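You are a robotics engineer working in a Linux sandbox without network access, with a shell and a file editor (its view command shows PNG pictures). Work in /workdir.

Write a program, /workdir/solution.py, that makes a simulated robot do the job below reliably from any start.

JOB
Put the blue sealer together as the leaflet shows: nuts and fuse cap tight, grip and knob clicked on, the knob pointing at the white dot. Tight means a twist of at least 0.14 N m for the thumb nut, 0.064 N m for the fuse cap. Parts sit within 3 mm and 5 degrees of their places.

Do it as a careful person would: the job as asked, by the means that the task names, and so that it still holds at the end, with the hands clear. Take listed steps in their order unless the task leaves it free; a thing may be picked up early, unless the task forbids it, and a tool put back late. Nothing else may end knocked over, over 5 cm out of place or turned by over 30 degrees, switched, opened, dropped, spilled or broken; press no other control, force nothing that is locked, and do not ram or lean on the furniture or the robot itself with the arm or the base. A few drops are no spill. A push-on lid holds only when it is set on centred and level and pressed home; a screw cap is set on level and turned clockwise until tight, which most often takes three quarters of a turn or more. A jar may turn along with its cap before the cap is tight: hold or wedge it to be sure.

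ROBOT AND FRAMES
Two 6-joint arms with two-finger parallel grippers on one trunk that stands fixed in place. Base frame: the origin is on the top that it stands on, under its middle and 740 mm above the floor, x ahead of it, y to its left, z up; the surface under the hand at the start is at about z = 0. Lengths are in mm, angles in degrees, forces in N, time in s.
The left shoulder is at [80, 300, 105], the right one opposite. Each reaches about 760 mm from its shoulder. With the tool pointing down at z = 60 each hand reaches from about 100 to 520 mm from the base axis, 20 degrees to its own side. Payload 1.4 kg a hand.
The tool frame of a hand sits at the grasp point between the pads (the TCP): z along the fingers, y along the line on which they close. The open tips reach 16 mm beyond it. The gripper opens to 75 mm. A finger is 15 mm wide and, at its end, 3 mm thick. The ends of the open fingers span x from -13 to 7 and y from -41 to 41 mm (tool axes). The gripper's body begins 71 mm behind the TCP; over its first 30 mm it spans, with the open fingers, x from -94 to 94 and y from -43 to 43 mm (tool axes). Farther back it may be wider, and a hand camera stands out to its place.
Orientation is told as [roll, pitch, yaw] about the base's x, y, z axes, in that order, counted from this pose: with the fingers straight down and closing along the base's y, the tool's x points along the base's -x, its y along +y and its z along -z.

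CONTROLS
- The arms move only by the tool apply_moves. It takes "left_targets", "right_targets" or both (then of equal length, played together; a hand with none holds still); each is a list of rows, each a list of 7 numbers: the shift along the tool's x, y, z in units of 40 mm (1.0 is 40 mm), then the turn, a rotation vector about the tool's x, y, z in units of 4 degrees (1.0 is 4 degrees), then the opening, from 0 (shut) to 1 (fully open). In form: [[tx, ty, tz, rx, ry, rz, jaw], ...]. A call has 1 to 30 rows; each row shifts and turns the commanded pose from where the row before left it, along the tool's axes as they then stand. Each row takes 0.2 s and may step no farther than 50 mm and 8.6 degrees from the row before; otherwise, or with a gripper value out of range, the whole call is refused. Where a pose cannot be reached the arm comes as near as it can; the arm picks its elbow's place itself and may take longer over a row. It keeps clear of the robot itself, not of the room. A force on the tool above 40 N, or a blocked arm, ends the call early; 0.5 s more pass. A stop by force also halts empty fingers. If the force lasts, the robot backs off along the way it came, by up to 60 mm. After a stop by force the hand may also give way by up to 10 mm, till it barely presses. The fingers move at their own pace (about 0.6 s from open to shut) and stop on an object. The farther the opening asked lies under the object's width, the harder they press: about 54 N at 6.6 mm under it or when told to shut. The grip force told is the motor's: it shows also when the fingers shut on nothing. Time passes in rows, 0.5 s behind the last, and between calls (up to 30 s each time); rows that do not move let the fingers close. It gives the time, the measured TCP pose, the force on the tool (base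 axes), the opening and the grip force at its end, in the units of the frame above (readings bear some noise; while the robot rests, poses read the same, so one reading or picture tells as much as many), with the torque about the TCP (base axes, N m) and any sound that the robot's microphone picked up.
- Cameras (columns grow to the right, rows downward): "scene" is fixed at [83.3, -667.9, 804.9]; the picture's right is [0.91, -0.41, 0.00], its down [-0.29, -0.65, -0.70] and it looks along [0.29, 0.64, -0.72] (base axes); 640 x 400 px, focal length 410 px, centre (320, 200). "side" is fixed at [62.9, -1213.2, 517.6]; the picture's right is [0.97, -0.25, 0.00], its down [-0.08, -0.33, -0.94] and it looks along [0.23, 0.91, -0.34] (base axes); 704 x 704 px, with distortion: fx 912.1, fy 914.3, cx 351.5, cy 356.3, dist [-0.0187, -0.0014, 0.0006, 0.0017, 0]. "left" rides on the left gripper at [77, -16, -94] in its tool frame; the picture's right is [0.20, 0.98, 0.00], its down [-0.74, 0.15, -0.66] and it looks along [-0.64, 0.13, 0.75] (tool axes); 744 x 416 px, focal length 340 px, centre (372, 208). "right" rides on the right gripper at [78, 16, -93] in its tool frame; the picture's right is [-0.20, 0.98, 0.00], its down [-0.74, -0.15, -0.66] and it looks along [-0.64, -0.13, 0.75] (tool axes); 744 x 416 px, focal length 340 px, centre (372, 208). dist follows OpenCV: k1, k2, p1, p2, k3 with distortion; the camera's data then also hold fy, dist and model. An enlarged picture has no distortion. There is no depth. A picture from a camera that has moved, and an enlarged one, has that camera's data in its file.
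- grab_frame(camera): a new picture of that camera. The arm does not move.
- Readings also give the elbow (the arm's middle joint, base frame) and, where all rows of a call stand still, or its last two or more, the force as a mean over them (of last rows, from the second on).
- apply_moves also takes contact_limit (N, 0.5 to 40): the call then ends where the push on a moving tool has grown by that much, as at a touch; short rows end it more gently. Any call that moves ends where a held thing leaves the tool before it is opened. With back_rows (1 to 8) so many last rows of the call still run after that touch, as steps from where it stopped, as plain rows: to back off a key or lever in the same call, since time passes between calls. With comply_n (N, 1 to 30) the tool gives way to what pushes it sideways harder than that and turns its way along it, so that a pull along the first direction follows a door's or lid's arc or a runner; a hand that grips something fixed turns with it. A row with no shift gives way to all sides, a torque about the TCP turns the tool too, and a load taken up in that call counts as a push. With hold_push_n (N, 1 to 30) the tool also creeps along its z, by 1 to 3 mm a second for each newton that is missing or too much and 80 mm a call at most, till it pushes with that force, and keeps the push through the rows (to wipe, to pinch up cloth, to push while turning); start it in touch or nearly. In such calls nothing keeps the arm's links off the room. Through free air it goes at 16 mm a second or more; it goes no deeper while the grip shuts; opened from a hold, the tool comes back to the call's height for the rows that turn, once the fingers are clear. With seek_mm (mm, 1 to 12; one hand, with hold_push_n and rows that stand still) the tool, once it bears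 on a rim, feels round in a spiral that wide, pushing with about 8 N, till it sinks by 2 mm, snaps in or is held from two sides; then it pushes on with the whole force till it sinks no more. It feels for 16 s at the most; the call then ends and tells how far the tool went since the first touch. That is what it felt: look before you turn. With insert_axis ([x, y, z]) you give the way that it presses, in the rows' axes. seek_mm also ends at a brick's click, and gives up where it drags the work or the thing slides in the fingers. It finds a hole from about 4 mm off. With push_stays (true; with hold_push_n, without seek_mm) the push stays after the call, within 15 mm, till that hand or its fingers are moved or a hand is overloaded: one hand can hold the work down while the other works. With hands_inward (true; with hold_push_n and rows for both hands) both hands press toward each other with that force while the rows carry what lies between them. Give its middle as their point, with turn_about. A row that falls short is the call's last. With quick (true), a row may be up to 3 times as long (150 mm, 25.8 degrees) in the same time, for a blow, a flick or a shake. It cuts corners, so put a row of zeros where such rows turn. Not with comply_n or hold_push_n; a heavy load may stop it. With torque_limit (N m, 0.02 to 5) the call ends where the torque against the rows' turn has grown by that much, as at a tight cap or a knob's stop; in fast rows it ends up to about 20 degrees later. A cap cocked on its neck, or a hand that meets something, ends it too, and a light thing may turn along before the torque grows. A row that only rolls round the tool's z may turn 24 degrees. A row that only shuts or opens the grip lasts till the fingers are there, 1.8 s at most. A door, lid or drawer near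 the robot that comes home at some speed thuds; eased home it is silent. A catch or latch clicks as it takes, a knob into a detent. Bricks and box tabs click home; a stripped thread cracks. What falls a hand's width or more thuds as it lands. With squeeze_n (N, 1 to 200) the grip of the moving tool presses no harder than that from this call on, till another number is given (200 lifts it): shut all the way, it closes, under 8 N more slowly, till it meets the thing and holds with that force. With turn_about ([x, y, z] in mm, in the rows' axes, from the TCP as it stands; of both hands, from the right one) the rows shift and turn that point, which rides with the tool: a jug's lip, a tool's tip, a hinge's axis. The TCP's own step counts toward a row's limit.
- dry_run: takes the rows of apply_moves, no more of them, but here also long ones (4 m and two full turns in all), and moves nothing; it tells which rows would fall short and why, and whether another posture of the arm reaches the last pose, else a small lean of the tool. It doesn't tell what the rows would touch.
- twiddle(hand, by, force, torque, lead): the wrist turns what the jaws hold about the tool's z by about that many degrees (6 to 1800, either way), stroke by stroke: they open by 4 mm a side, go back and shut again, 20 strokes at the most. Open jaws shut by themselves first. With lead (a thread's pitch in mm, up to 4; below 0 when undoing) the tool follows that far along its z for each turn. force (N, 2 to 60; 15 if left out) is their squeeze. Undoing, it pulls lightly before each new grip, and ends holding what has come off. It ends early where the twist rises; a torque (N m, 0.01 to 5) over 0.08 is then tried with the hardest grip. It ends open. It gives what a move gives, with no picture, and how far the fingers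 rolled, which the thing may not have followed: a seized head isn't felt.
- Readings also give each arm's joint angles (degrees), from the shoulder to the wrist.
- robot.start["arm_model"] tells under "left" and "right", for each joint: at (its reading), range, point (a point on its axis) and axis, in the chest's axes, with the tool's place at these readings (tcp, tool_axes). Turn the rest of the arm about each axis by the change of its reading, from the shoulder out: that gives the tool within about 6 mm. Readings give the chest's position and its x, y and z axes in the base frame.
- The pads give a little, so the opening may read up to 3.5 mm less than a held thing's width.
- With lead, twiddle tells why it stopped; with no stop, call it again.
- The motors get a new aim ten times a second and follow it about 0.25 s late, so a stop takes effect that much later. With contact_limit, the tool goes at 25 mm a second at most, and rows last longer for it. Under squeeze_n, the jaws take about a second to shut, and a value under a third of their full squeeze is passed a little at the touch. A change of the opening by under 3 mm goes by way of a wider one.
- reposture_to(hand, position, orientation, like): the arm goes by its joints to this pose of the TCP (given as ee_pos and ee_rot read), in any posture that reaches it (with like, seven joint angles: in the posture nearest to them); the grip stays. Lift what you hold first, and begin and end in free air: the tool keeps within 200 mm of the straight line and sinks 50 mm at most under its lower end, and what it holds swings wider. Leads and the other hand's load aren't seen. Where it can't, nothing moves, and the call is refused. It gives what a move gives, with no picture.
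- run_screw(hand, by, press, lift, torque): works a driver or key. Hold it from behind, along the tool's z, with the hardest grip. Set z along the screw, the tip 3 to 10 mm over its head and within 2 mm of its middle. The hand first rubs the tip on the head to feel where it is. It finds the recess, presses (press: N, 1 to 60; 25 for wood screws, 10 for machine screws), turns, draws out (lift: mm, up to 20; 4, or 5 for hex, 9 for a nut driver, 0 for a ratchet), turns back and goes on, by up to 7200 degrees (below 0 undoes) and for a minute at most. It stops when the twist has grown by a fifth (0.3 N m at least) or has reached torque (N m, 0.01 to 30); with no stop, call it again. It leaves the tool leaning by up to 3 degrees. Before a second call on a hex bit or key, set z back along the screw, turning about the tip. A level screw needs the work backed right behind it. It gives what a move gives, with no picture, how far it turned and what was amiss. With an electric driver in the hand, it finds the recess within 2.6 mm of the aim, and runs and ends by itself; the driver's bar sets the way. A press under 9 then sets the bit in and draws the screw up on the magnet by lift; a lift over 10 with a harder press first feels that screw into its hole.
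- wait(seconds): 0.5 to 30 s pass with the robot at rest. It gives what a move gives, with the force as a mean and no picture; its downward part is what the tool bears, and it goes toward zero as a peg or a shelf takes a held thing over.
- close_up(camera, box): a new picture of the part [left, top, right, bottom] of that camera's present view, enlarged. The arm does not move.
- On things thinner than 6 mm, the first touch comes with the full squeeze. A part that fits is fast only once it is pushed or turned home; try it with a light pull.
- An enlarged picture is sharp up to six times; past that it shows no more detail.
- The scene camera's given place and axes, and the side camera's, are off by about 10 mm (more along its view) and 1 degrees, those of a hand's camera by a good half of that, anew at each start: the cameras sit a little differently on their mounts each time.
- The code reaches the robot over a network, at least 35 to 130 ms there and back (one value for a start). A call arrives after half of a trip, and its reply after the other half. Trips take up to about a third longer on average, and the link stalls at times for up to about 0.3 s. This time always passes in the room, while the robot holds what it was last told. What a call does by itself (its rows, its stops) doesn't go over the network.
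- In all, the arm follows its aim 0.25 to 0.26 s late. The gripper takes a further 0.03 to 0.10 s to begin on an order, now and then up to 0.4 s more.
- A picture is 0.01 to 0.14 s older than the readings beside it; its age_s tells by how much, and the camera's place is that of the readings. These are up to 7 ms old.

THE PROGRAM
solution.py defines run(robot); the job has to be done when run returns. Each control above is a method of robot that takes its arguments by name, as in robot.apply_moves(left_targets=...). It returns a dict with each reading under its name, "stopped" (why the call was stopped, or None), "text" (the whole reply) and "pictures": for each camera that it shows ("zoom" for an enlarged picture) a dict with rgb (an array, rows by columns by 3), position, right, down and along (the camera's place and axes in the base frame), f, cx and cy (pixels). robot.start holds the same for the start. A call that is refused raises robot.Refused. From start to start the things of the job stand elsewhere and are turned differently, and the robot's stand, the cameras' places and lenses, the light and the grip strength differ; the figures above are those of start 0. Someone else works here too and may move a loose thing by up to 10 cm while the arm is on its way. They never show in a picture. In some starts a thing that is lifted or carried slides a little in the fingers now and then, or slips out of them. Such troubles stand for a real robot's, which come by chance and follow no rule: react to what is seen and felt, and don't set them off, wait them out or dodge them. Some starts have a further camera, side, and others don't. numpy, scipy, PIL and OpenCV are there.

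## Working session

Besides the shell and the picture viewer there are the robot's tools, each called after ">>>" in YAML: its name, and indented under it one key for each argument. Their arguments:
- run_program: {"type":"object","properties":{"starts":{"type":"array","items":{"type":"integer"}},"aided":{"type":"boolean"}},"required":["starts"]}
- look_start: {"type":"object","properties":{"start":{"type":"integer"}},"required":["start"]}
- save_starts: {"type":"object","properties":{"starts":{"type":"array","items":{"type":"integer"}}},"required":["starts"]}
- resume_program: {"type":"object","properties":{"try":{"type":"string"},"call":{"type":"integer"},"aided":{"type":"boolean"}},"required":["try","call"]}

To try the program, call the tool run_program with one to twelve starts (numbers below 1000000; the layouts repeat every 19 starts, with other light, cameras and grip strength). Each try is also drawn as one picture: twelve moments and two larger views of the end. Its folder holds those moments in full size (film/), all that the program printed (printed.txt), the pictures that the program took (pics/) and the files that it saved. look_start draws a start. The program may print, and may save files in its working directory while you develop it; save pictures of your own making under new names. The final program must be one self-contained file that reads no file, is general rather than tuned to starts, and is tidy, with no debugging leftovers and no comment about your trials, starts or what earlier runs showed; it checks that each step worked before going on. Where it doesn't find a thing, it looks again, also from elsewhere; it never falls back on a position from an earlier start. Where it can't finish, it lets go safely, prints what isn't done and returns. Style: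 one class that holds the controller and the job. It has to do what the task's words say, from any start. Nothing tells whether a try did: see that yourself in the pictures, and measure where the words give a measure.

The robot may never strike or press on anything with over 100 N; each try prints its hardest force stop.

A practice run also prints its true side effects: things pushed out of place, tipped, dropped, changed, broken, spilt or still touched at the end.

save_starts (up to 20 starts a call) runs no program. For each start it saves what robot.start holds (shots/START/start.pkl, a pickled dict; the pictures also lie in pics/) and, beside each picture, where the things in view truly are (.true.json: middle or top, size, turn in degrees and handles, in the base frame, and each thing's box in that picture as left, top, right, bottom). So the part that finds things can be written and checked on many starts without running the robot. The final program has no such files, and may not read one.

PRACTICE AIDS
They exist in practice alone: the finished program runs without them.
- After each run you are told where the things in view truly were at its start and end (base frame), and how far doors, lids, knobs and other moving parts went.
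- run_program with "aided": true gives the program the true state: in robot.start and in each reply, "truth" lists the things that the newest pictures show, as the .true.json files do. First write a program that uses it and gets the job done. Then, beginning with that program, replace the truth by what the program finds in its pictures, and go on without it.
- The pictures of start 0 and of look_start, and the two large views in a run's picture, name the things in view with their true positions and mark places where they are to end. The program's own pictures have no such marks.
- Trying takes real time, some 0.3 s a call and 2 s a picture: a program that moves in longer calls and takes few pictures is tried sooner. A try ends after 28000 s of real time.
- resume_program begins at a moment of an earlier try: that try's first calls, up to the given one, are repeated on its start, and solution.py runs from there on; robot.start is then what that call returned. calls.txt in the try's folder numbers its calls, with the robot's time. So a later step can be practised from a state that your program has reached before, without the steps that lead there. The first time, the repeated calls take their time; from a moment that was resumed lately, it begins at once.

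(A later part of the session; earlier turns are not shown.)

```bash
cd /workdir; cat src/b_vision.py
```

```text
# ---------------------------------------------------------------- bodies and pictures

# What makes a material stand out from what lies round it: weights on the logarithms of red, green and blue.
TINTS = {"blue": (-1, 0, 1), "unblue": (1, 0, -1), "brass": (0.5, 0.5, -1), "red": (1, -0.5, -0.5),
         "black": (-0.4, -0.4, -0.2), "white": (0.6, 0.4, 0), "any": (0, 0, 0)}
LOGS = np.log(np.arange(256, dtype=np.float32) + 8)


def solid(corners, tint=None, soft=0.0, creases=False, weight=1.0):
    """A convex body: the hull of its corners, grown by `soft`. Without a tint it only hides things."""
    corners = np.asarray(corners, float)
    hull = ConvexHull(corners)
    face, gone = np.nonzero(hull.neighbors > np.arange(len(hull.neighbors))[:, None])
    one, other = hull.equations[face, :3], hull.equations[hull.neighbors[face, gone], :3]
    a, b = (corners[hull.simplices[face, (gone + k) % 3]] for k in (1, 2))
    cuts = (length(b - a) // 8 + 1).astype(int) * ((one * other).sum(1) < 0.99999)
    edge = np.repeat(np.arange(len(cuts)), cuts)
    pieces = (b - a)[edge] / cuts[edge, None]
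    starts = a[edge] + pieces * (np.arange(len(edge)) - (np.cumsum(cuts) - cuts)[edge])[:, None]
    low, high = corners.min(0) - soft, corners.max(0) + soft
    return SimpleNamespace(corners=corners, tint=tint, soft=soft, creases=creases, weight=weight, middle=(low + high) / 2,
                           half=(high - low) / 2, planes=np.unique(hull.equations.round(5), axis=0) - [0, 0, 0, soft],
                           starts=starts, pieces=pieces, one=one[edge], other=other[edge])


def box(x, y, z, tint=None, soft=0.0, **more):
    return solid(grid(*[(min(span) + soft, max(span) - soft) for span in (x, y, z)]), tint, soft, **more)


def lathe(at, profile, tint=None, axis=Z, **more):
    """A round body about the line through `at`; the profile lists (radius, height)."""
    corners = [(r * np.cos(a), r * np.sin(a), h) for r, h in profile for a in np.arange(36) * np.pi / 18]
    return solid(np.roll(corners, axis - Z, axis=1) + at, tint, **more)


def rod(at, radius, low, high, tint=None, bevel=0.0, **more):
    return lathe(at, [(radius, low), (radius, high - bevel), (radius - bevel, high)], tint, **more)


def disc(at, radius, tint="any", **more):
    """A round mark, or the mouth of a hole."""
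    return rod(at, radius, -0.02, 0.02, tint, **more)


def placed(bodies, pose):
    """The larger bodies of a model, moved to a pose, as mere obstacles."""
    return [solid(apply(pose, body.corners), soft=body.soft) for body in bodies if body.half.min() > 0.3]


def edges_of(body, eye, focal, spacing):
    """Points about `spacing` pixels apart on the edges seen from `eye`, their normals, and which are on the rim."""
    rays = body.starts - eye
    first, second = (body.one * rays).sum(1) < 0, (body.other * rays).sum(1) < 0
    rim = first != second
    keep = np.flatnonzero(rim | first & second & ((body.one * body.other).sum(1) < 0.5) & body.creases)
    across = np.cross(body.pieces[keep], unit(rays[keep]))
    pixels = length(across) * focal / length(rays[keep])
    total = np.r_[0, np.cumsum(pixels)]
    marks = np.arange(spacing / 2, total[-1], spacing)
    i = np.searchsorted(total, marks) - 1
    edge = keep[i]
    normals = unit(across[i])
    normals *= np.sign((normals * (body.one + body.other)[edge]).sum(1))[:, None]
    points = body.starts[edge] + body.pieces[edge] * ((marks - total[i]) / pixels[i])[:, None]
    return points + body.soft * normals * rim[edge, None], normals, rim[edge]


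def hidden_by(body, eye, points, margin=0.0):
    far = length(points - eye)
    rays = (points - eye) / far[:, None]
    middle = body.middle - eye
    hit = middle @ middle - (rays @ middle) ** 2 < (length(body.half) + 2 * margin) ** 2
    if hit.any():
        slope = rays[hit] @ body.planes[:, :3].T
        cut = (margin - body.planes[:, :3] @ eye - body.planes[:, 3]) / np.where(abs(slope) < 1e-9, 1e-9, slope)
        enter, leave = np.where(slope <= -1e-9, cut, 0).max(1), np.where(slope > -1e-9, cut, np.inf).min(1)
        hit[hit] = (enter < leave) & (enter < far[hit] - 0.4)
    return hit


def make_view(picture, camera, blockers=()):
    """A picture with its camera's pose and the things (bodies, pose, margin) that may block the sight."""
    rgb = np.asarray(picture["rgb"], np.uint8)
    return SimpleNamespace(rgb=rgb, focal=picture["f"], centre=np.array([picture["cx"], picture["cy"]]) - 0.5,
                           size=np.array(rgb.shape[1::-1]), camera=camera, blockers=list(blockers))


def project(view, points):
    local = apply(inverse(view.camera), points)
    return local[..., :2] / np.maximum(local[..., 2:], 1e-3) * view.focal + view.centre


def in_sight(view, points):
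    pixels = project(view, points)
    seen = ((pixels > 3) & (pixels < view.size - 4)).all(1)
    for bodies, pose, margin in view.blockers:
        back = inverse(pose)
        eye, local = place_of(back @ view.camera), apply(back, points)
        for body in bodies:
            seen[seen] = ~hidden_by(body, eye, local[seen], margin)
    return seen


def on_level(view, pixel, z):
    ray = view.camera[:3, :3] @ np.r_[(pixel - view.centre) / view.focal, 1]
    return place_of(view.camera) + ray * (z - view.camera[2, 3]) / min(ray[2], -0.05)


def sample(image, pixels):
    pixels = np.asarray(pixels, np.float32)
    return cv2.remap(np.float32(image), pixels[..., 0], pixels[..., 1], cv2.INTER_LINEAR, borderMode=cv2.BORDER_REPLICATE)


def outline(view, bodies, pose, spacing=4.0):
    """The edges of a model that a view should show."""
    eye = place_of(inverse(pose) @ view.camera)
    found = {i: edges_of(body, eye, view.focal, spacing) for i, body in enumerate(bodies) if body.tint}
    owner = np.concatenate([np.full(len(edges[0]), i) for i, edges in found.items()])
    points, normals, rim = (np.concatenate(x) for x in zip(*found.values()))
    seen = in_sight(view, apply(pose, points))
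    for i, body in enumerate(bodies):
        test = seen & (owner != i)
        seen[test] = ~hidden_by(body, eye, points[test])
    owner, points = owner[seen], points[seen]
    return SimpleNamespace(view=view, owner=owner, points=points, pixels=project(view, apply(pose, points)),
                           normals=unit(normals[seen] @ (inverse(view.camera) @ pose)[:2, :3].T),
                           weights=np.array([body.weight for body in bodies])[owner],
                           tints=np.array([TINTS[body.tint or "any"] for body in bodies])[owner] * rim[seen, None])


def trace(edges, reach):
    """Adds to an outline the edges that its picture shows across it, up to `reach` pixels away."""
    steps = np.arange(-reach - 3, reach + 4)
    lines = edges.pixels[:, None] + steps[:, None] * edges.normals[:, None]
    beside = edges.normals[:, None, ::-1] * [1, -1]
    colour = sum(np.split(sample(edges.view.rgb, np.vstack([lines + k * beside for k in (-1.2, 0, 1.2)])), 3)) / 3
    slope = length(colour[:, 3:-1] - colour[:, 1:-3])
    before, peak, after = slope[:, :-2], slope[:, 1:-1], slope[:, 2:]
    contrast = (peak / (colour[:, 3:-3].mean(2) + 25)) ** 2
    tint = np.einsum("nlc,nc->nl", np.log(colour + 8), edges.tints)
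    stands_out = np.where(edges.tints.any(1)[:, None], np.clip((tint[:, :-6] - tint[:, 6:]) / 0.2, 0, 1), 1)
    edges.strength = ((peak > before) & (peak >= after)) * stands_out * contrast / (contrast + 0.12 ** 2)
    edges.offsets = steps[3:-3] + np.clip((before - after) / np.minimum(2 * (before + after - 2 * peak), -1e-6), -0.5, 0.5)
    return edges


def match(edges, pose, blur):
    """How far each point lies from its edge (pixels), how surely, and how that changes with the pose."""
    local = inverse(edges.view.camera) @ pose
    points = apply(local, edges.points)
    flat = points[:, :2] / points[:, 2:]
    gaps = edges.offsets - ((flat * edges.view.focal + edges.view.centre - edges.pixels) * edges.normals).sum(1)[:, None]
    odds = edges.strength * np.exp(-0.5 * (gaps / blur) ** 2)
    total = odds.sum(1)
    push = np.c_[edges.normals, -(flat * edges.normals).sum(1)] * edges.view.focal / points[:, 2:] @ local[:3, :3]
    return (odds * gaps).sum(1) / (total + 1e-9), 1.2 * total / (total + 0.2), np.c_[push, np.radians(np.cross(edges.points, push))]


def fit(views, bodies, guess, slack, reach=6.0, start=None, axes=None):
    """Fits a model's edges to pictures. `slack` is how far the guess may be off along and about its axes (or those
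    of `axes`) and `reach` how many pixels to search. Gives the pose and the share of its edges that were met."""
    pose = guess if start is None else start
    spin = np.kron(np.eye(2), guess[:3, :3].T @ (guess if axes is None else axes)[:3, :3])
    stiffness = spin / np.square(slack) @ spin.T
    for stage in np.geomspace(reach, 2.5, 2 + int(np.log2(reach / 2.5))):
        outlines = [outline(view, bodies, pose) for view in views]
        outlines = [trace(edges, int(1.5 * stage + 1)) for edges in outlines if len(edges.points)]
        if not outlines:
            return guess, 0.0
        weights = np.concatenate([edges.weights for edges in outlines])
        for blur in np.geomspace(stage / 1.5, stage / 3, 6):
            gap, sure, change = (np.concatenate(x) for x in zip(*(match(edges, pose, blur) for edges in outlines)))
            trust = sure * weights / (2 * blur) ** 2
            pull = change.T @ (trust * gap) - stiffness @ step_between(guess, pose)
            pose = pose @ nudge(np.linalg.solve(change.T * trust @ change + stiffness, pull))
    return pose, float(sure @ weights / max(weights.sum(), 20))


def edge_field(logs, tint, blur):
    """Which way a tint falls off at each pixel, as complex numbers up to 1; without a tint, with doubled angles."""
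    level = cv2.GaussianBlur(logs @ np.float32(tint if any(tint) else (0.4, 0.4, 0.2)), (0, 0), blur)
    right, down = (cv2.Sobel(level, -1, k, 1 - k, scale=-(blur + 0.5) / 8) for k in (1, 0))
    size = np.sqrt(right ** 2 + down ** 2 + (0.08 if any(tint) else 0.04) ** 2)
    fall = cv2.merge([right / size, down / size]).view(np.complex64)[..., 0]
    return fall if any(tint) else fall ** 2


def search(views, bodies, pose, steps, blur, fewest=12):
    """Of the poses that the steps lead to, the one whose edges the pictures bear out best, and how well (up to 1)."""
    poses, scores, total = pose @ nudge(steps), np.zeros(len(steps)), 0
    for view in views:
        edges, frames = outline(view, bodies, pose, 1.5 + 2 * blur), np.float32(inverse(view.camera) @ poses)
        if not len(edges.points):
            continue
        total += edges.weights.sum()
        x, y, z = (frames[:, row] @ np.float32(np.c_[edges.points, np.ones(len(edges.points))]).T for row in range(3))
        u, v = ((p / z * view.focal + float(middle + 1.5)).clip(0, int(size) + 1).astype(np.int32)
                for p, middle, size in zip((x, y), view.centre, view.size))
        left, top = (max(0, p.min() - 3 - int(3 * blur)) for p in (u, v))
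        logs = LOGS[view.rgb[top:v.max() + 3 + int(3 * blur), left:u.max() + 3 + int(3 * blur)]]
        cells = (v - top) * (logs.shape[1] + 2) + u - left
        for tint in np.unique(edges.tints, axis=0):
            some = (edges.tints == tint).all(1)
            normals = (edges.normals[some] @ [1, -1j]) ** (1 if any(tint) else 2) * edges.weights[some]
            scores += (np.pad(edge_field(logs, tint, blur), 1).take(cells[:, some]) @ np.complex64(normals)).real
    return poses[scores.argmax()], scores.max() / max(total, fewest)


def steps_round(pose, view, across, depth=(0,), tilt=(0,), yaw=(0,), along=None):
    """Trial steps from a pose: along and across the thing, up and down the line of sight, and turns."""
    steps = grid(across if along is None else along, across, depth, tilt, tilt, yaw)
    steps[:, :3] = steps[:, :3] * [1, 1, 0] + steps[:, 2:3] * unit(place_of(inverse(pose) @ view.camera))
    return steps


def spaced(limit, step):
    return np.arange(-(limit // step), limit // step + 1) * float(step)


def flattened(views, area, level, scale):
    """The pictures laid flat at a level (logarithms of their colours), each with its share in every cell."""
    xs, ys = (np.arange(*span, scale) for span in area)
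    coarse = grid(ys[2::5], xs[2::5], [level])[:, [1, 0, 2]]
    cells = np.array([(scale, 0, xs[0]), (0, scale, ys[0]), (0, 0, level), (0, 0, 1)])
    flats, worths = [], []
    for view in views:
        sight = place_of(view.camera) - coarse
        worth = (in_sight(view, coarse) * unit(sight)[:, 2].clip(0) ** 3 * (300 / length(sight)) ** 2).reshape(len(ys[2::5]), -1)
        if worth.any():
            lens = np.array([(view.focal, 0, view.centre[0], 0), (0, view.focal, view.centre[1], 0), (0, 0, 1, 0)])
            flats.append(cv2.warpPerspective(LOGS[view.rgb], lens @ inverse(view.camera) @ cells, (len(xs), len(ys)),
                                             flags=cv2.WARP_INVERSE_MAP | cv2.INTER_LINEAR, borderMode=cv2.BORDER_REPLICATE))
            worths.append(cv2.resize(cv2.erode(np.float32(worth), np.ones((2, 2))), (len(xs), len(ys))))
    total = sum(worths) + 0.01
    return [(flat, worth / total) for flat, worth in zip(flats, worths)]


def scan(views, bodies, rest, area, period, count):
    """The likeliest places on the table for a model that lies as `rest` says, with their scores.
    The pictures are laid flat at the height of its outline, which is then tried at every place and turn."""
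    above = SimpleNamespace(camera=shift(0, 0, 3000) @ turn(X, 180), focal=3000, centre=np.array([500, 500]),
                            size=np.array([1000, 1000]), blockers=[])
    edges = outline(above, bodies, rest, 2)
    points = apply(rest, edges.points)
    level, radius = np.median(points[:, 2]), length(points[:, :2]).max()
    scale = max(1.5, radius / 32)
    near = abs(points[:, 2] - level) < 12
    spots, normals = points[near, :2] @ [1, 1j] / scale, edges.normals[near] @ [1, -1j]
    tints, weights = edges.tints[near], edges.weights[near] / edges.weights[near].sum()
    flats = flattened(views, area, level, scale)
    if not flats:
        return []
    size, half = flats[0][1].shape, int(radius / scale) + 2
    shape = [fft.next_fast_len(side + half) for side in size]
    spectra = {tuple(tint): fft.fft2(sum(edge_field(logs, tint, 0.9) * share for logs, share in flats), shape)
               for tint in np.unique(tints, axis=0)}
    best, yaws = np.zeros(size), np.zeros(size)
    for yaw in np.arange(0, max(period, 1), np.degrees(2 * scale / radius)):
        spin, product = np.exp(1j * np.radians(yaw)), 0
        for tint, spectrum in spectra.items():
            some = (tints == tint).all(1)
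            at, stamp = (spots[some] * spin).round(), np.zeros(shape, np.complex64)
            np.add.at(stamp, (at.imag.astype(int), at.real.astype(int)), weights[some] * (normals[some] * spin) ** (1 if any(tint) else 2))
            product = product + spectrum * fft.fft2(stamp).conj()
        score = fft.ifft2(product).real[:size[0], :size[1]]
        best, yaws = np.maximum(best, score), np.where(score > best, yaw, yaws)
    peaks = np.argwhere((best == cv2.dilate(best, np.ones((half // 2 + 5,) * 2))) & (best > 0.1))
    peaks = sorted(map(tuple, peaks), key=lambda peak: -best[peak])[:count]
    return [(shift(area[0][0] + column * scale, area[1][0] + row * scale) @ turn(Z, yaws[row, column]) @ rest, best[row, column])
            for row, column in peaks]


def corners_of(bodies, inward=0.0):
    return np.vstack([body.middle + (body.half - inward).clip(0) * grid([-1, 1], [-1, 1], [-1, 1]) for body in bodies])


def marks_of(bodies):
    """A few points that stand for a model: its middle, its ends or its corners, by its size."""
    corners = np.vstack([body.corners for body in bodies if body.tint])
    low, high = corners.min(0), corners.max(0)
    return grid(*[(a, b) if b - a > 60 else [(a + b) / 2] for a, b in zip(low, high)])


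def best_views(views, bodies, pose, count):
    """The views that show most of a model, from near and from above."""
    points = apply(pose, corners_of(bodies[:3], 3))
    points = np.vstack([points, (points + points.mean(0)) / 2])
    sights = np.array([place_of(view.camera) - points.mean(0) for view in views])
    worth = np.array([in_sight(view, points).mean() ** 3 * view.focal for view in views]) * unit(sights)[:, 2] / length(sights).clip(200)
    return [views[i] for i in np.argsort(-worth)[:count] if worth[i] > max(0.1, 0.3 * worth.max())]


def likeness(view, bodies, pose):
    """How well a picture shows a model at a pose: its edges, its first body's tint and how much of it is in sight."""
    pixel = view.focal / length(place_of(view.camera) - place_of(pose))
    edges = outline(view, bodies, pose)
    rim = (edges.owner == 0) & edges.tints.any(1)
    tinted = 1.0
    if rim.any():
        inside, outside = (np.log(sample(view.rgb, (edges.pixels + mm * pixel * edges.normals)[None, rim])[0] + 8) for mm in (-3, 7))
        tinted = np.clip(np.median(((inside - outside) * edges.tints[rim]).sum(1)) / (0.3 if bodies[0].tint == "black" else 0.15), 0.4, 1)
    whole = outline(SimpleNamespace(**{**vars(view), "blockers": [], "centre": view.centre + 1000, "size": view.size + 2000}), bodies, pose)
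    shown = min(1, edges.weights.sum() / (0.7 * whole.weights.sum() + 1e-9))
    return search([view], bodies, pose, np.zeros((1, 6)), max(0.7, 0.3 * pixel))[1] * tinted * shown
```

```bash
cd /workdir; cat src/e_find.py dev/harness.py dev/x2.py dev/mk.sh dev/build.py dev/u.py dev/d2.py
```

```text
    # -------- finding things

    def screened(self, views, without=(), model=None):
        """The views, with all known things but some counted as blocking the sight."""
        things = [(bodies[:2], pose, 2.0) for bodies, pose in self.things(without) if bodies is not BOARD and bodies[0] is not (model or [None])[0]]
        return [SimpleNamespace(**{**vars(view), "blockers": view.blockers + things}) for view in views]

    def find_leaflet(self, views):
        found = []
        for y in (-100, 0, 100):
            foot = shift(self.base[0, 3] + 110, self.base[1, 3] + y)
            x, y, yaw = grid(spaced(96, 12), spaced(60, 12), spaced(9, 3)).T
            steps = step_between(foot @ LEANING, shift(x, y) @ foot @ turn(Z, yaw) @ LEANING)
            found.append(search(views, LEAFLET[:1], foot @ LEANING, steps, 6))
        pose, score = fit(views, LEAFLET[:1], max(found, key=lambda result: result[1])[0], (9, 9, 3, 0.2, 0.2, 3), 14)
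        return pose if score > 0.45 else None

    def find_wall(self, views):
        """How far to the left the table ends at the wall, or None."""
        first = self.base[1, 3] + 200
        flats = flattened(views, ((60, 660), (first, first + 400)), 0, 2)
        lines = -sum(edge_field(logs, TINTS["any"], 1) * share for logs, share in flats).real.mean(1)
        return first + 2 * np.argmax(lines > 0.9 * lines.max()) if lines.max() > 0.25 else None

    def spot(self, views, bodies, rest, period, area):
        """The poses and scores of what looks like a model that rests on the table, the best first."""
        radius = length(corners_of(bodies)[:, :2]).max()
        guesses = [guess for guess, _ in scan(views, bodies, rest, area, period, 6 if radius > 90 else 30)]
        if period == 360 and radius > 90:
            guesses += [guess @ turn(Z, 180) for guess in guesses]
        yaws = spaced(300 / radius * (radius > 30), 150 / radius)
        x, y, yaw = grid(spaced(7.5, 1.5), spaced(7.5, 1.5), yaws).T
        steps = step_between(rest, shift(x, y) @ turn(Z, yaw) @ rest)

        def mean(sightings):
            scores = sorted(score for score, _, _ in sightings)[-2:]
            return np.mean(scores) * (0.8 + 0.1 * len(scores)) if scores else 0

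        def sighting(view, guess):
            guess = pointed(view, guess) if bodies is KNOB.bodies else guess
            pose = fit([view], bodies, guess, (3, 3, 1, 0.3, 0.3, 4), 3, axes=SAME)[0]
            return likeness(view, bodies, pose), pose, view

        found = [[(*search([view], bodies, guess, steps, 1.1)[::-1], view) for view in best_views(views, bodies, guess, 3)] for guess in guesses]
        found = [[sighting(view, guess) for _, guess, view in sightings] for sightings in sorted(found, key=mean)[-12:] if sightings]
        return [(max(sightings, key=lambda seen: seen[0])[1], mean(sightings)) for sightings in sorted(found, key=mean)[::-1]]

    @property
    def board(self):
        return next((pose for bodies, pose in self.fixtures if bodies is BOARD), None)

    def work_area(self):
        return np.array([(15, self.limits[1, 0] - 20), (self.base[1, 3] - 480, self.limits[1, 1])])

    def find_parts(self, views, kinds, area, least):
        """Looks through pictures for the parts whose places are not known."""
        for kind in kinds:
            missing = [part for part in self.parts if part.kind is kind and part.pose is None and part.in_hand is None]
            if not missing:
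                continue
            seen = self.screened(views)
            found = [result for rest in kind.rests for result in self.spot(seen, kind.bodies, rest, kind.period, area)]
            if self.board is not None and kind is PIN:
                corners = apply(self.board, corners_of(BOARD[:1]))[:, :2]
                found += self.spot(seen, kind.bodies, shift(z=8) @ kind.rests[0], kind.period, np.c_[corners.min(0), corners.max(0)])
            for pose, score in sorted(found, key=lambda result: -result[1]):
                free = self.gaps(apply(pose, kind.balls[[0, -1] if kind is ELEMENT else slice(None), :3]), 0, floor=False).min() > 2
                self.note(kind.name, place_of(pose), score, free)
                if missing and free and score > least and not any(other is kind and length(place_of(pose) - at) < 10 for other, at in self.mistakes):
                    missing.pop().pose = pose

    def look_round(self, hand, cells, unseen):
        """Takes a picture of those cells of the table that have been seen least."""
        self.park(OTHER[hand])
        self.go(hand, self.vantage(hand, cells, (260, 400), unseen + 1e-6)[0])
        return self.look(hand)

    def coverage(self, views, cells):
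        """For each cell of the table, how much is left to be seen of it (1: all)."""
        unseen = 1.0 * (self.gaps(cells + 25 * UP, 0, self.parts, floor=False) > 0)
        for view in self.screened(views, self.parts):
            sight = place_of(view.camera) - cells
            seen = np.min([in_sight(view, cells + corner) for corner in grid([-15, 15], [-15, 15], [12])], 0)
            unseen *= 1 - 0.8 * seen * ((unit(sight)[:, 2] - 0.4) / 0.4).clip(0, 1) * (400 / length(sight)).clip(0, 1) ** 2
        return unseen

    def sweep(self, views, area, count):
        """Adds pictures of a part of the table, about `count` with each hand."""
        cells = grid(*(np.arange(low + 20, high - 10, 25) for low, high in area), [0])
        for hand in sorted(SIDES, key=lambda hand: abs(self.joints(hand) - PARKED).max() < 8):
            mine = cells[:, 1] * SIDES[hand] > -60
            for _ in range(round(2 * count * mine.mean())):
                views.append(self.look_round(hand, cells[mine], self.coverage(views, cells[mine]) ** 2))

    def survey(self):
        """Finds the leaflet, the wall, the board and the parts."""
        views, leaflet, wall = self.survey_views, None, None
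        self.limits[:, 1] = -600, max(self.limits[1, 1], self.base[1, 3] + 300)
        for _ in range(4):
            leaflet, wall = self.find_leaflet(self.screened(views)), self.find_wall(self.screened(views))
            if leaflet is not None and wall is not None:
                break
            self.sweep(views, self.work_area() + [(0, 0), (300, 150)], 1)
        else:
            raise Setback("the leaflet or the wall was not found")
        self.fixtures.append((LEAFLET, leaflet))
        self.limits[1, :2] = leaflet[0, 3] + 200, wall
        self.sweep(views, self.work_area(), 4)
        for least in (0.6, 0.5, 0.4):
            boards = [] if self.board is not None else self.spot(self.screened(views), BOARD, SAME, 360, self.work_area())
            if boards and boards[0][1] > 0.45:
                self.fixtures.append((BOARD, boards[0][0]))
            self.find_parts(views, (LEVER, BAR, ELEMENT, GRIP, NUT, COVER, STRIP, KNOB, CAP, PIN), self.work_area(), least)
            self.recalibrate(views)
            if self.board is not None:
                next(part for part in self.parts if part.kind is FUSE).pose = self.board @ shift(-60, -30, 8)
            if all(part.pose is not None for part in self.parts):
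                break
            self.sweep(views, self.work_area(), 2)

    def refind(self, view, part, reach):
        """The pose of a part that lies within `reach` of where it was, and how well the picture shows it."""
        kind, pose = part.kind, part.pose
        view, = self.screened([view], [part])
        pixel = view.focal / length(place_of(view.camera) - place_of(pose))
        for size in (reach / 6, reach / 18):
            x, y, yaw = grid(spaced(6.1 * size, size), spaced(6.1 * size, size), spaced(4.1 * size * kind.long, size)).T
            middle = shift(*place_of(pose))
            steps = step_between(pose, shift(x, y) @ middle @ turn(Z, yaw) @ inverse(middle) @ pose)
            pose = search([view], kind.bodies, pose, steps, max(1, 0.6 * size * pixel))[0]
        pose = pointed(view, pose) if kind is KNOB else pose
        pose = fit([view], kind.bodies, pose, (3, 3, 1.5, 0.4, 0.4, 4), max(4, 1.2 * pixel), axes=SAME)[0]
        return pose, likeness(view, kind.bodies, pose)

    def examine(self, part, hand):
        """Has a close look at a part from above, to make sure of it and of how it lies."""
        kind = part.kind
        points = apply(part.pose, grid(*np.linspace(kind.low - 6, kind.high + 6, 3).T))
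        self.park(OTHER[hand])
        self.go(hand, self.vantage(hand, points, (190, 270))[0])
        view = self.look(hand, points + 12 * unit(points - points.mean(0)))
        view.part = self.parts.index(part)
        found = [self.refind(view, part, 12)]
        if kind is LEVER:
            part.pose = part.pose @ turn(Z, 180)
            found.append(self.refind(view, part, 12))
        part.pose, score = max(found, key=lambda result: result[1])
        view.pose = part.pose
        self.note("examined", kind.name, [result[1] for result in found])
        return score
import pickle, time, traceback
np.set_printoptions(precision=1, suppress=True, linewidth=170)
class Tap:
    def __init__(s, robot): s.robot = robot; s.start = robot.start; s.Refused = robot.Refused; s.n = 0; s.log = []; s.spent = {}
    def __getattr__(s, name):
        def f(**k):
            t = time.time(); r = getattr(s.robot, name)(**k); s.n += 1
            s.spent[name] = s.spent.get(name, 0) + time.time() - t
            s.log.append((name, k, {a: b for a, b in r.items() if a not in ('pictures',)}))
            return r
        return f
class Dev(SealerAssembly):
    views = []; notes = []
    def look(s, *a, **k):
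        v = super().look(*a, **k); s.views.append(v); v.n = s.robot.n; return v
    def note(s, *w): s.notes.append((s.robot.n, s.reply['time'], *w))
    def dump(s):
        out = []
        for v in s.views:
            w = SimpleNamespace(**vars(v)); w.rgb = cv2.imencode('.png', v.rgb.astype(np.uint8))[1]; out.append(w)
        pickle.dump(dict(notes=s.notes, fixtures=s.fixtures, limits=s.limits, parts=[(p.kind.name, p.pose) for p in s.parts], views=out, log=s.robot.log, offsets=s.offsets, roots=s.roots, mount=s.mount, base=s.base, start={k: v for k, v in s.robot.start.items()}), open('dev.pkl', 'wb'))
def run(robot):
    s = Dev(Tap(robot)); t = time.time()
    try: experiment(s)
    except Exception: traceback.print_exc()
    print('sim', round(s.reply['time']), 'cpu', round(time.process_time()), 'real', round(time.time() - t), {k: round(v) for k, v in s.robot.spent.items()}, 'calls', s.robot.n)
    s.dump()
def experiment(s):
    s.calibrate()
    s.survey()
    out=[]
    for hand in ('left','right'):
        for p in s.parts:
            if p.pose is None: out.append(p.kind.name+' MISSING');continue
            if (p.pose[1,3]>20)==(hand=='left'):
                try: out.append(f'{p.kind.name.split()[-1]} {s.examine(p,hand):.2f}')
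                except Setback as e: out.append(f'{p.kind.name} {e}')
    print(len(s.survey_views),out)
cd /workdir/dev; cat harness.py "$@" > /tmp/x.py; python build.py /tmp/x.py; python -m py_compile /workdir/solution.py
import glob,sys
src=''.join(open(f).read() for f in sorted(glob.glob('/workdir/src/[a-y]_*.py')))
open('/workdir/dev/lib.py','w').write(src)
if len(sys.argv)>1:
    open('/workdir/solution.py','w').write(src if sys.argv[1]=='final' else src+'\n\n'+open(sys.argv[1]).read())
import glob,pickle,sys,time,json
import numpy as np,cv2
from PIL import Image
from lib import *
from util import last,run as rundir,pics,sheet
np.set_printoptions(precision=2,suppress=True,linewidth=170)
def campose(p):
    u,_,v=np.linalg.svd(np.array([p['right'],p['down'],p['along']]).T)
    M=shift(*p['position']);M[:3,:3]=u@v;return M
def overlay(view,items,scale=1,gamma=0.7):
    im=(255*(view.rgb/255)**gamma).astype(np.uint8)
    if scale!=1: im=cv2.resize(im,None,fx=scale,fy=scale,interpolation=cv2.INTER_CUBIC)
    for bodies,pose in items:
        o=outline(view,bodies,pose)
        if not len(o.points): continue
        g,s,_=match(trace(o,3),pose,0.8)
        for p,w in zip(o.pixels,s):
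            q=((p+.5)*scale-.5).round().astype(int)
            im[q[1]:q[1]+2,q[0]:q[0]+2]=(0,255,0) if w>.5 else (255,0,0)
    return im
def start(i): return pickle.load(open(f'/workdir/shots/{i}/start.pkl','rb'))
from scipy.spatial import cKDTree
def calibrate(make,par,free,groups,reach=(5,3,2.5),slack=(20,20,20,10,10,10),prior=2.0,show=True):
    """groups: list of [views,pose,guess]; make(par,key) with key=view.key (same within group unless split)"""
    par0=dict(par)
    for rc in reach:
        cache={}
        def models(key):
            if key not in cache: cache[key]=[make(par,key)]+[make({**par,k:par[k]+0.1},key) for k in free]
            return cache[key]
        H=np.eye(len(free))/prior**2;b=np.array([par0[k]-par[k] for k in free])/prior**2;sc=[];keep=[]
        for g in groups:
            rows=[]
            for v in g[0]:
                model,*alts=models(getattr(v,'key',None))
                o=outline(v,model,g[1])
                if not len(o.points): continue
                gap,sure,ch=match(trace(o,int(rc*1.5+1)),g[1],rc/2.5);J=np.zeros((len(gap),len(free)));eye=place_of(inverse(g[1])@v.camera)
                for k,alt in enumerate(alts):
                    for i in np.unique(o.owner):
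                        a,m=alt[i],model[i]
                        if a.planes.shape==m.planes.shape and np.allclose(a.planes,m.planes) and a.soft==m.soft: continue
                        sel=o.owner==i;P=edges_of(a,eye,v.focal,0.7)[0]
                        q=P[cKDTree(P).query(o.points[sel])[1]]
                        J[sel,k]=((project(v,apply(g[1],q))-o.pixels[sel])*o.normals[sel]).sum(1)/0.1
                rows.append((gap,sure*o.weights/4,ch,J,sure))
            gap,w,ch,J,su=(np.concatenate(x) for x in zip(*rows));sc.append(su.mean())
            K=np.diag(1/np.square(slack));A=np.linalg.inv(ch.T*w@ch+K);Bm=J.T*w@ch;c=ch.T@(w*gap)-K@step_between(g[2],g[1])
            H+=J.T*w@J-Bm@A@Bm.T;b+=J.T@(w*gap)-Bm@A@c;keep.append((A,Bm,c))
        d=np.linalg.solve(H,b)
        for g,(A,Bm,c) in zip(groups,keep): g[1]=g[1]@nudge(A@(c-Bm.T@d))
        for k,x in zip(free,d): par[k]+=x
    sd=np.sqrt(np.diag(np.linalg.inv(H)))
    if show: print(' '.join(f'{k}={par[k]:.2f}({s:.2f})' for k,s in zip(free,sd)));print('scores',np.round(sc,2))
    return par
def load(d):
    D=pickle.load(open(d+'/dev.pkl','rb'))
    for v in D['views']: v.rgb=cv2.imdecode(v.rgb,1)
    return D
def runs(*ns): return sorted([d for n in ns for d in rundir(n)],key=lambda d:int(d.split('start')[1]))
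def sno(d): return int(d.split('start')[1])
def truth(i):
    sys.path.insert(0,'/workdir');from truth_tab import things
    return things(i%19)
def true_base(i):
    t=[t for t in truth(i) if t['name']=='sealer base'][0];return shift(*t['centre'][:2])@turn(Z,t['yaw'])@shift(-20,24,50)
def survey(i):
    d,off,mount,roots,base=pickle.load(open('/workdir/dev/cal.pkl','rb'))[i];D=load(d)
    class R: start=D['start']
    s=SealerAssembly(R);s.offsets,s.mount,s.roots,s.base=off,mount,roots,base;V=D['views'][4:]
    for v in V:
        L=links(roots[v.hand],v.read+off[v.hand]);v.camera=L[6]@mount[v.hand];v.blockers=[(hand_bodies(75),L[6],1.5),(LINK_BODIES[1],L[1],0)]+v.blockers[2:]
    return s,V
def mosaic(V,z=0,area=((0,800),(-600,900)),sc=1.5):
    xs,ys=np.arange(*area[0],sc)[::-1],np.arange(*area[1],sc)[::-1];cells=grid(xs,ys,[z]).reshape(len(xs),len(ys),3);A=0;W=1e-30
    for v in V:
        c=cells[::4,::4];d=place_of(v.camera)-c;w=in_sight(v,c.reshape(-1,3)).reshape(c.shape[:2])*(unit(d)[...,2].clip(0))**12
        w=cv2.resize(cv2.erode(w,np.ones((2,2))),(len(ys),len(xs)))[...,None];A=A+w*sample(v.rgb,project(v,cells));W=W+w
    return (A/W).astype(np.uint8)
def revive(d):
    D=load(d)
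    class R: start=D['start']
    s=SealerAssembly(R);s.offsets,s.mount,s.roots,s.base,s.limits=D['offsets'],D['mount'],D['roots'],D['base'],D['limits'];s.first_mount=dict(s.mount)
    s.fixtures=[({2:LEAFLET,6:BOARD}.get(len(b),b),p) for b,p in D['fixtures']]
    for p,(n,pose) in zip(s.parts,D['parts']): p.pose=pose
    return s,D
from u import *
def cmp(s,i):
    T=truth(i);out=[]
    for p in s.parts:
        if p.pose is None: out.append(p.kind.name+' MISSING');continue
        c=place_of(p.pose@shift(18 if p.kind is PIN else 0))[:2];ts=[t for t in T if t['name']==p.kind.name]
        if not ts: continue
        t=min(ts,key=lambda t:length(c-t['centre'][:2]));d=length(c-t['centre'][:2])
        dy=0 if not p.kind.period else (yaw_of(p.pose)-t['yaw']-(90 if p.kind is PIN else 0)+p.kind.period/2)%p.kind.period-p.kind.period/2
        if d>5 or abs(dy)>6: out.append(f'{p.kind.name} off {d:.0f} {dy:.0f} @{c.round()}')
    return out
if __name__=='__main__':
  for i in map(int,sys.argv[1:]):
    s,V=survey(i);s.survey_views=V;N=[];s.note=lambda *a:N.append(a);t0=time.time()
    n=[0]
    def sweep(*a):
        n[0]+=1
        if n[0]>1: raise Setback('more')
    s.sweep=sweep
    try: s.survey()
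    except Setback as e: pass
    txt=[]
    for k in (LEVER,BAR,ELEMENT,GRIP,NUT,COVER,STRIP,KNOB,PIN,CAP):
        c=sum(q.kind is k for q in s.parts);txt.append(k.name.split()[-1]+' '+'/'.join([f'{a[2]*100:.0f}' for a in N if a[0]==k.name and a[3]][:c+1]))
    print(i,round(time.time()-t0),' '.join(txt),cmp(s,i))
```

View /workdir/start0/pics/000_scene.png

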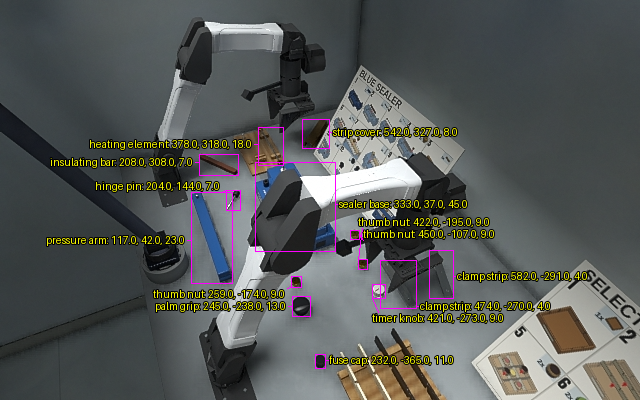

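```bash
cd /workdir; ls; ls pics | head -100; ls runs; cat truth_tab.py; cat dev/util.py; ls runs/011_start2; cat runs/011_start2/printed.txt | head -30
```

```text
__pycache__
dev
pics
runs
shots
solution.py
src
start0
truth_tab.py
leaf0.png
leaf1.png
s.png
s2.png
sheet.png
002_start1
003_start1
004_start1
005_start5
006_start5
007_start1
008_start0
009_start0
009_start3
010_start1
010_start11
010_start12
010_start13
010_start14
010_start16
010_start18
010_start2
010_start4
010_start6
010_start7
010_start9
011_start10
011_start12
011_start15
011_start16
011_start17
011_start2
011_start5
011_start8
import json,glob,collections
def things(i):
    out={}
    for f in glob.glob(f'/workdir/shots/{i}/pics/*.true.json'):
        for t in json.load(open(f))['things']:
            out[(t['name'],tuple(t['centre']))]=t
    return list(out.values())
if __name__=='__main__':
    d=collections.defaultdict(list)
    for i in range(19):
        for t in things(i): d[t['name']].append((i,t))
    for n,l in d.items():
        print(n,len(l),l[0][1]['size'],set(k for _,t in l for k in t))
        print('  ',' '.join(f"{i}:{t['centre'][0]:.0f},{t['centre'][1]:.0f}"+(f",{t['yaw']:.0f}" if n not in('thumb nut','fuse cap','palm grip','fuse') else '') for i,t in l))
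import glob,pickle,numpy as np,cv2
from PIL import Image
def last(k=-1): return sorted(glob.glob('/workdir/runs/*'))[k]
def run(n): return glob.glob(f'/workdir/runs/{n:03d}_*')
def pics(d=None):
    log=pickle.load(open((d or last())+'/log.pkl','rb'))
    return [p for n,k,r in log for p in r['pictures'].values()]
def sheet(ims,cols,name='s',scale=1):
    h=max(i.shape[0] for i in ims);w=max(i.shape[1] for i in ims)
    rows=-(-len(ims)//cols);S=np.zeros((rows*h,cols*w,3),np.uint8)
    for k,i in enumerate(ims): S[k//cols*h:k//cols*h+i.shape[0],k%cols*w:k%cols*w+i.shape[1]]=i
    if scale!=1: S=cv2.resize(S,None,fx=scale,fy=scale,interpolation=cv2.INTER_AREA if scale<1 else cv2.INTER_CUBIC)
    Image.fromarray(S).save(f'/workdir/pics/{name}.png')
def overlay(view,items,scale=1,reach=3,gamma=0.75):
    from vis import Outline
    im=(255*(view.rgb/255)**gamma).astype(np.uint8)
    if scale!=1: im=cv2.resize(im,None,fx=scale,fy=scale,interpolation=cv2.INTER_CUBIC)
    for solids,pose in items:
        o=Outline(view,solids,pose,reach)
        if not len(o.points): continue
        g,s,_=o.match(pose,0.8)
        for p,w in zip(o.pixels,s):
            q=((p+.5)*scale-.5).round().astype(int)
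            im[q[1]:q[1]+(2 if scale>1.5 else 1),q[0]:q[0]+2]=(0,255,0) if w>.5 else (255,0,0)
    return im
calls.txt
dev.pkl
film
film.png
pics
printed.txt
solution.py
26 ['bar 0.86', 'element 0.65', 'cover 0.24', 'fuse 0.45', 'arm 0.67', 'pin 0.55', 'nut 0.89', 'nut 0.89', 'strip 0.91', 'strip 0.60', 'nut 0.80', 'nut 0.89', 'knob 0.75', 'cap 0.80', 'grip 0.60']
sim 207 cpu 88 real 377 {'apply_moves': 160, 'grab_frame': 36, 'close_up': 21} calls 95
```

View /workdir/pics/leaf0.png

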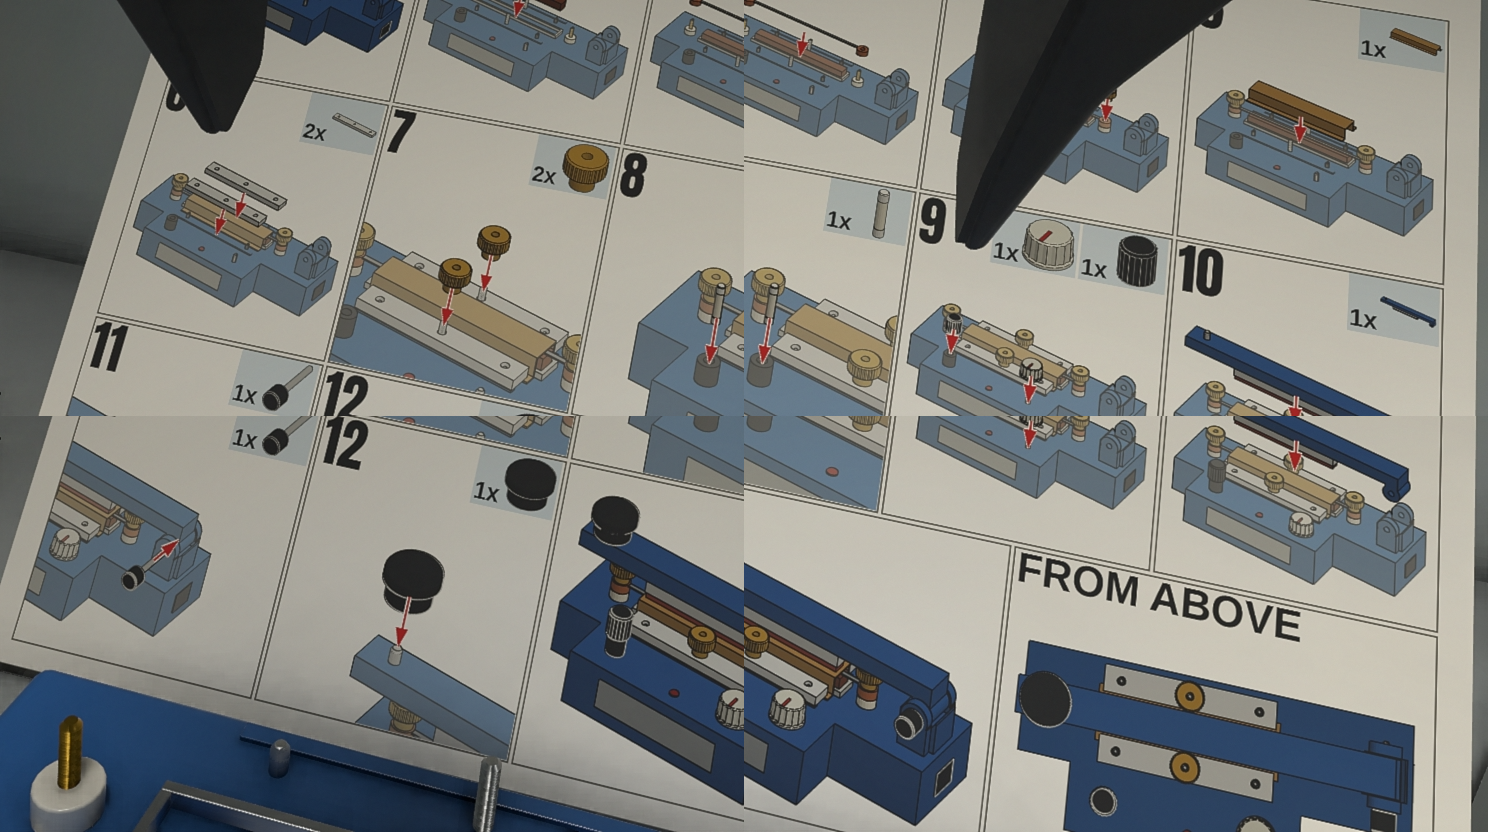

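```bash
cd /workdir; python truth_tab.py
```

```text
sealer base 19 [290.0, 128.0, 90.0] {'box', 'centre', 'yaw', 'foot_top_z', 'tilt', 'name', 'size'}
   0:333,37,-91 1:393,136,-92 2:370,42,-97 3:412,316,-88 4:381,38,-83 5:409,231,-90 6:408,-2,-88 7:408,25,-84 8:404,235,-93 9:357,343,-87 10:386,220,-88 11:406,331,-92 12:399,227,-92 13:361,134,-90 14:341,78,-95 15:408,214,-88 16:414,314,-90 17:382,138,-81 18:399,38,-85
insulating bar 19 [140.0, 14.0, 14.0] {'box', 'centre', 'yaw', 'foot_top_z', 'tilt', 'name', 'size'}
   0:208,308,-57 1:271,129,80 2:119,36,68 3:118,454,-104 4:136,138,-108 5:60,463,-107 6:163,260,-56 7:204,266,-64 8:150,476,59 9:72,513,66 10:170,451,-100 11:101,547,-89 12:55,449,-111 13:481,240,94 14:207,328,-152 15:128,473,-93 16:156,517,-51 17:152,390,8 18:245,349,-92
heating element 19 [200.0, 16.0, 8.0] {'box', 'centre', 'yaw', 'foot_top_z', 'tilt', 'name', 'size'}
   0:378,318,-91 1:348,419,-86 2:396,312,-94 3:308,614,-89 4:391,318,-91 5:392,503,-93 6:356,288,-100 7:387,298,-102 8:405,511,-89 9:334,613,-87 10:372,503,-91 11:331,618,-82 12:362,506,-78 13:385,399,-91 14:384,367,-87 15:406,501,-98 16:363,607,-75 17:360,411,-93 18:380,320,-90
strip cover 19 [136.0, 41.0, 17.0] {'box', 'centre', 'yaw', 'foot_top_z', 'tilt', 'name', 'size'}
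   0:542,327,-136 1:548,400,13 2:559,311,-13 3:446,581,91 4:509,348,-95 5:574,512,54 6:498,325,-16 7:599,333,-70 8:524,559,116 9:445,580,-73 10:617,476,165 11:526,635,-118 12:443,500,-91 13:542,403,165 14:467,403,-88 15:529,553,51 16:461,566,-91 17:490,433,54 18:495,345,-88
clamp strip 38 [130.0, 20.0, 8.0] {'box', 'centre', 'yaw', 'foot_top_z', 'tilt', 'name', 'size'}
   0:582,-291,-111 0:474,-270,87 1:130,-61,-142 1:596,-160,144 2:407,-263,-91 2:522,-276,-21 3:555,6,175 3:458,24,-85 4:451,-338,-86 4:598,-246,22 5:403,-23,-89 5:553,-106,29 6:218,-341,178 6:592,-256,-54 7:430,-216,-98 7:528,-298,113 8:168,113,74 8:560,-91,-131 9:440,79,-62 9:593,27,-83 10:390,-28,-91 10:462,-57,-81 11:440,11,97 11:585,25,-125 12:416,-139,-177 12:437,-24,77 13:404,-100,-87 13:526,-221,145 14:437,-195,-120 14:554,-227,104 15:422,-31,-94 15:582,-61,68 16:393,75,79 16:477,84,-84 17:400,-133,-88 17:513,-167,-171 18:390,-225,-94 18:488,-248,-177
fuse 16 [6.0, 6.0, 32.0] {'box', 'centre', 'yaw', 'foot_top_z', 'tilt', 'name', 'size'}
   0:314,379 1:279,474 2:336,377 3:241,673 4:327,379 6:302,358 7:336,370 8:339,570 9:265,670 10:308,564 11:258,669 12:286,551 13:321,460 14:315,423 15:349,569 17:298,474
pressure arm 19 [286.0, 28.0, 46.0] {'centre', 'yaw', 'foot_top_z', 'tilt', 'name', 'size'}
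   0:117,42,-91 1:217,239,-89 2:236,53,-91 3:265,296,-95 4:227,24,-90 5:220,190,-91 6:154,29,-79 7:192,13,72 8:244,340,97 9:189,299,73 10:192,219,-93 11:199,282,-105 12:152,269,91 13:137,48,85 14:186,100,-76 15:234,262,-82 16:154,250,-93 17:169,192,78 18:178,79,-121
hinge pin 19 [18.0, 64.0, 18.0] {'box', 'centre', 'yaw', 'foot_top_z', 'tilt', 'name', 'size'}
   0:204,144,135 1:126,190,146 2:534,222,-98 3:533,644,-10 4:105,123,-17 5:143,248,125 6:297,285,94 7:289,372,-157 8:325,450,2 9:484,519,176 10:455,436,106 11:77,523,169 12:190,505,42 13:232,362,35 14:468,156,180 15:304,614,-65 16:219,651,171 17:214,400,98 18:200,312,21
thumb nut 76 [22.0, 21.0, 18.0] {'box', 'centre', 'yaw', 'foot_top_z', 'tilt', 'name', 'size'}
   0:259,-174 0:176,-105 0:450,-107 0:422,-195 1:188,52 1:325,-57 1:282,-23 1:282,-128 2:160,-88 2:311,-198 2:420,-151 2:244,-132 3:124,197 3:388,20 3:302,121 3:294,33 4:110,-59 4:206,-153 4:409,-194 4:489,-242 5:284,72 5:293,-29 5:327,49 5:267,122 6:284,-82 6:255,-133 6:294,-184 6:296,-241 7:291,-168 7:294,-252 7:380,-210 7:331,-186 8:289,136 8:348,-85 8:278,-1 8:434,-37 9:278,159 9:312,24 9:319,152 9:360,108 10:289,148 10:287,77 10:311,33 10:333,-8 11:288,130 11:189,78 11:442,125 11:351,133 12:253,116 12:201,41 12:372,37 12:277,-8 13:255,41 13:224,-3 13:356,-46 13:290,-97 14:260,-104 14:303,-155 14:355,-117 14:355,-256 15:276,69 15:250,12 15:315,15 15:289,-48 16:249,226 16:211,133 16:272,146 16:318,152 17:265,56 17:229,-85 17:230,-31 17:458,-109 18:288,-114 18:320,-234 18:204,-89 18:440,-159
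fuse cap 19 [20.0, 20.0, 22.0] {'centre', 'yaw', 'foot_top_z', 'tilt', 'name', 'size'}
   0:232,-365 1:230,-84 2:309,-264 3:187,14 4:247,-172 5:173,-74 6:419,-284 7:387,-326 8:304,-119 9:130,77 10:248,-18 11:268,-43 12:240,-50 13:95,-155 14:208,-258 15:348,-116 16:322,60 17:323,-162 18:239,-283
timer knob 19 [27.0, 27.0, 17.0] {'centre', 'yaw', 'foot_top_z', 'tilt', 'name', 'size'}
   0:421,-273,-80 1:393,-100,-116 2:325,-317,101 3:333,-18,7 4:305,-321,37 5:381,-129,-2 6:358,-253,-10 7:457,-342,-115 8:400,-132,110 9:355,58,98 10:345,-72,168 11:329,53,-76 12:312,-57,-39 13:473,-101,-18 14:425,-293,179 15:370,-64,-112 16:317,5,42 17:450,-227,3 18:450,-314,10
palm grip 19 [40.0, 40.0, 26.0] {'centre', 'yaw', 'foot_top_z', 'tilt', 'name', 'size'}
   0:245,-238 1:172,-175 2:252,-275 3:98,102 4:214,-302 5:228,-15 6:83,-154 7:187,-190 8:165,-15 9:249,78 10:112,-2 11:53,159 12:128,20 13:212,-138 14:140,-175 15:210,-83 16:223,31 17:212,-182 18:145,-224
black divider 2 [189.0, 4.0, 24.0] {'centre', 'yaw', 'foot_top_z', 'tilt', 'name', 'size'}
   5:393,-267,-90 16:393,-167,-90
parts board 1 [200.0, 110.0, 24.0] {'box', 'centre', 'yaw', 'foot_top_z', 'tilt', 'name', 'size'}
   18:345,320,-90
```

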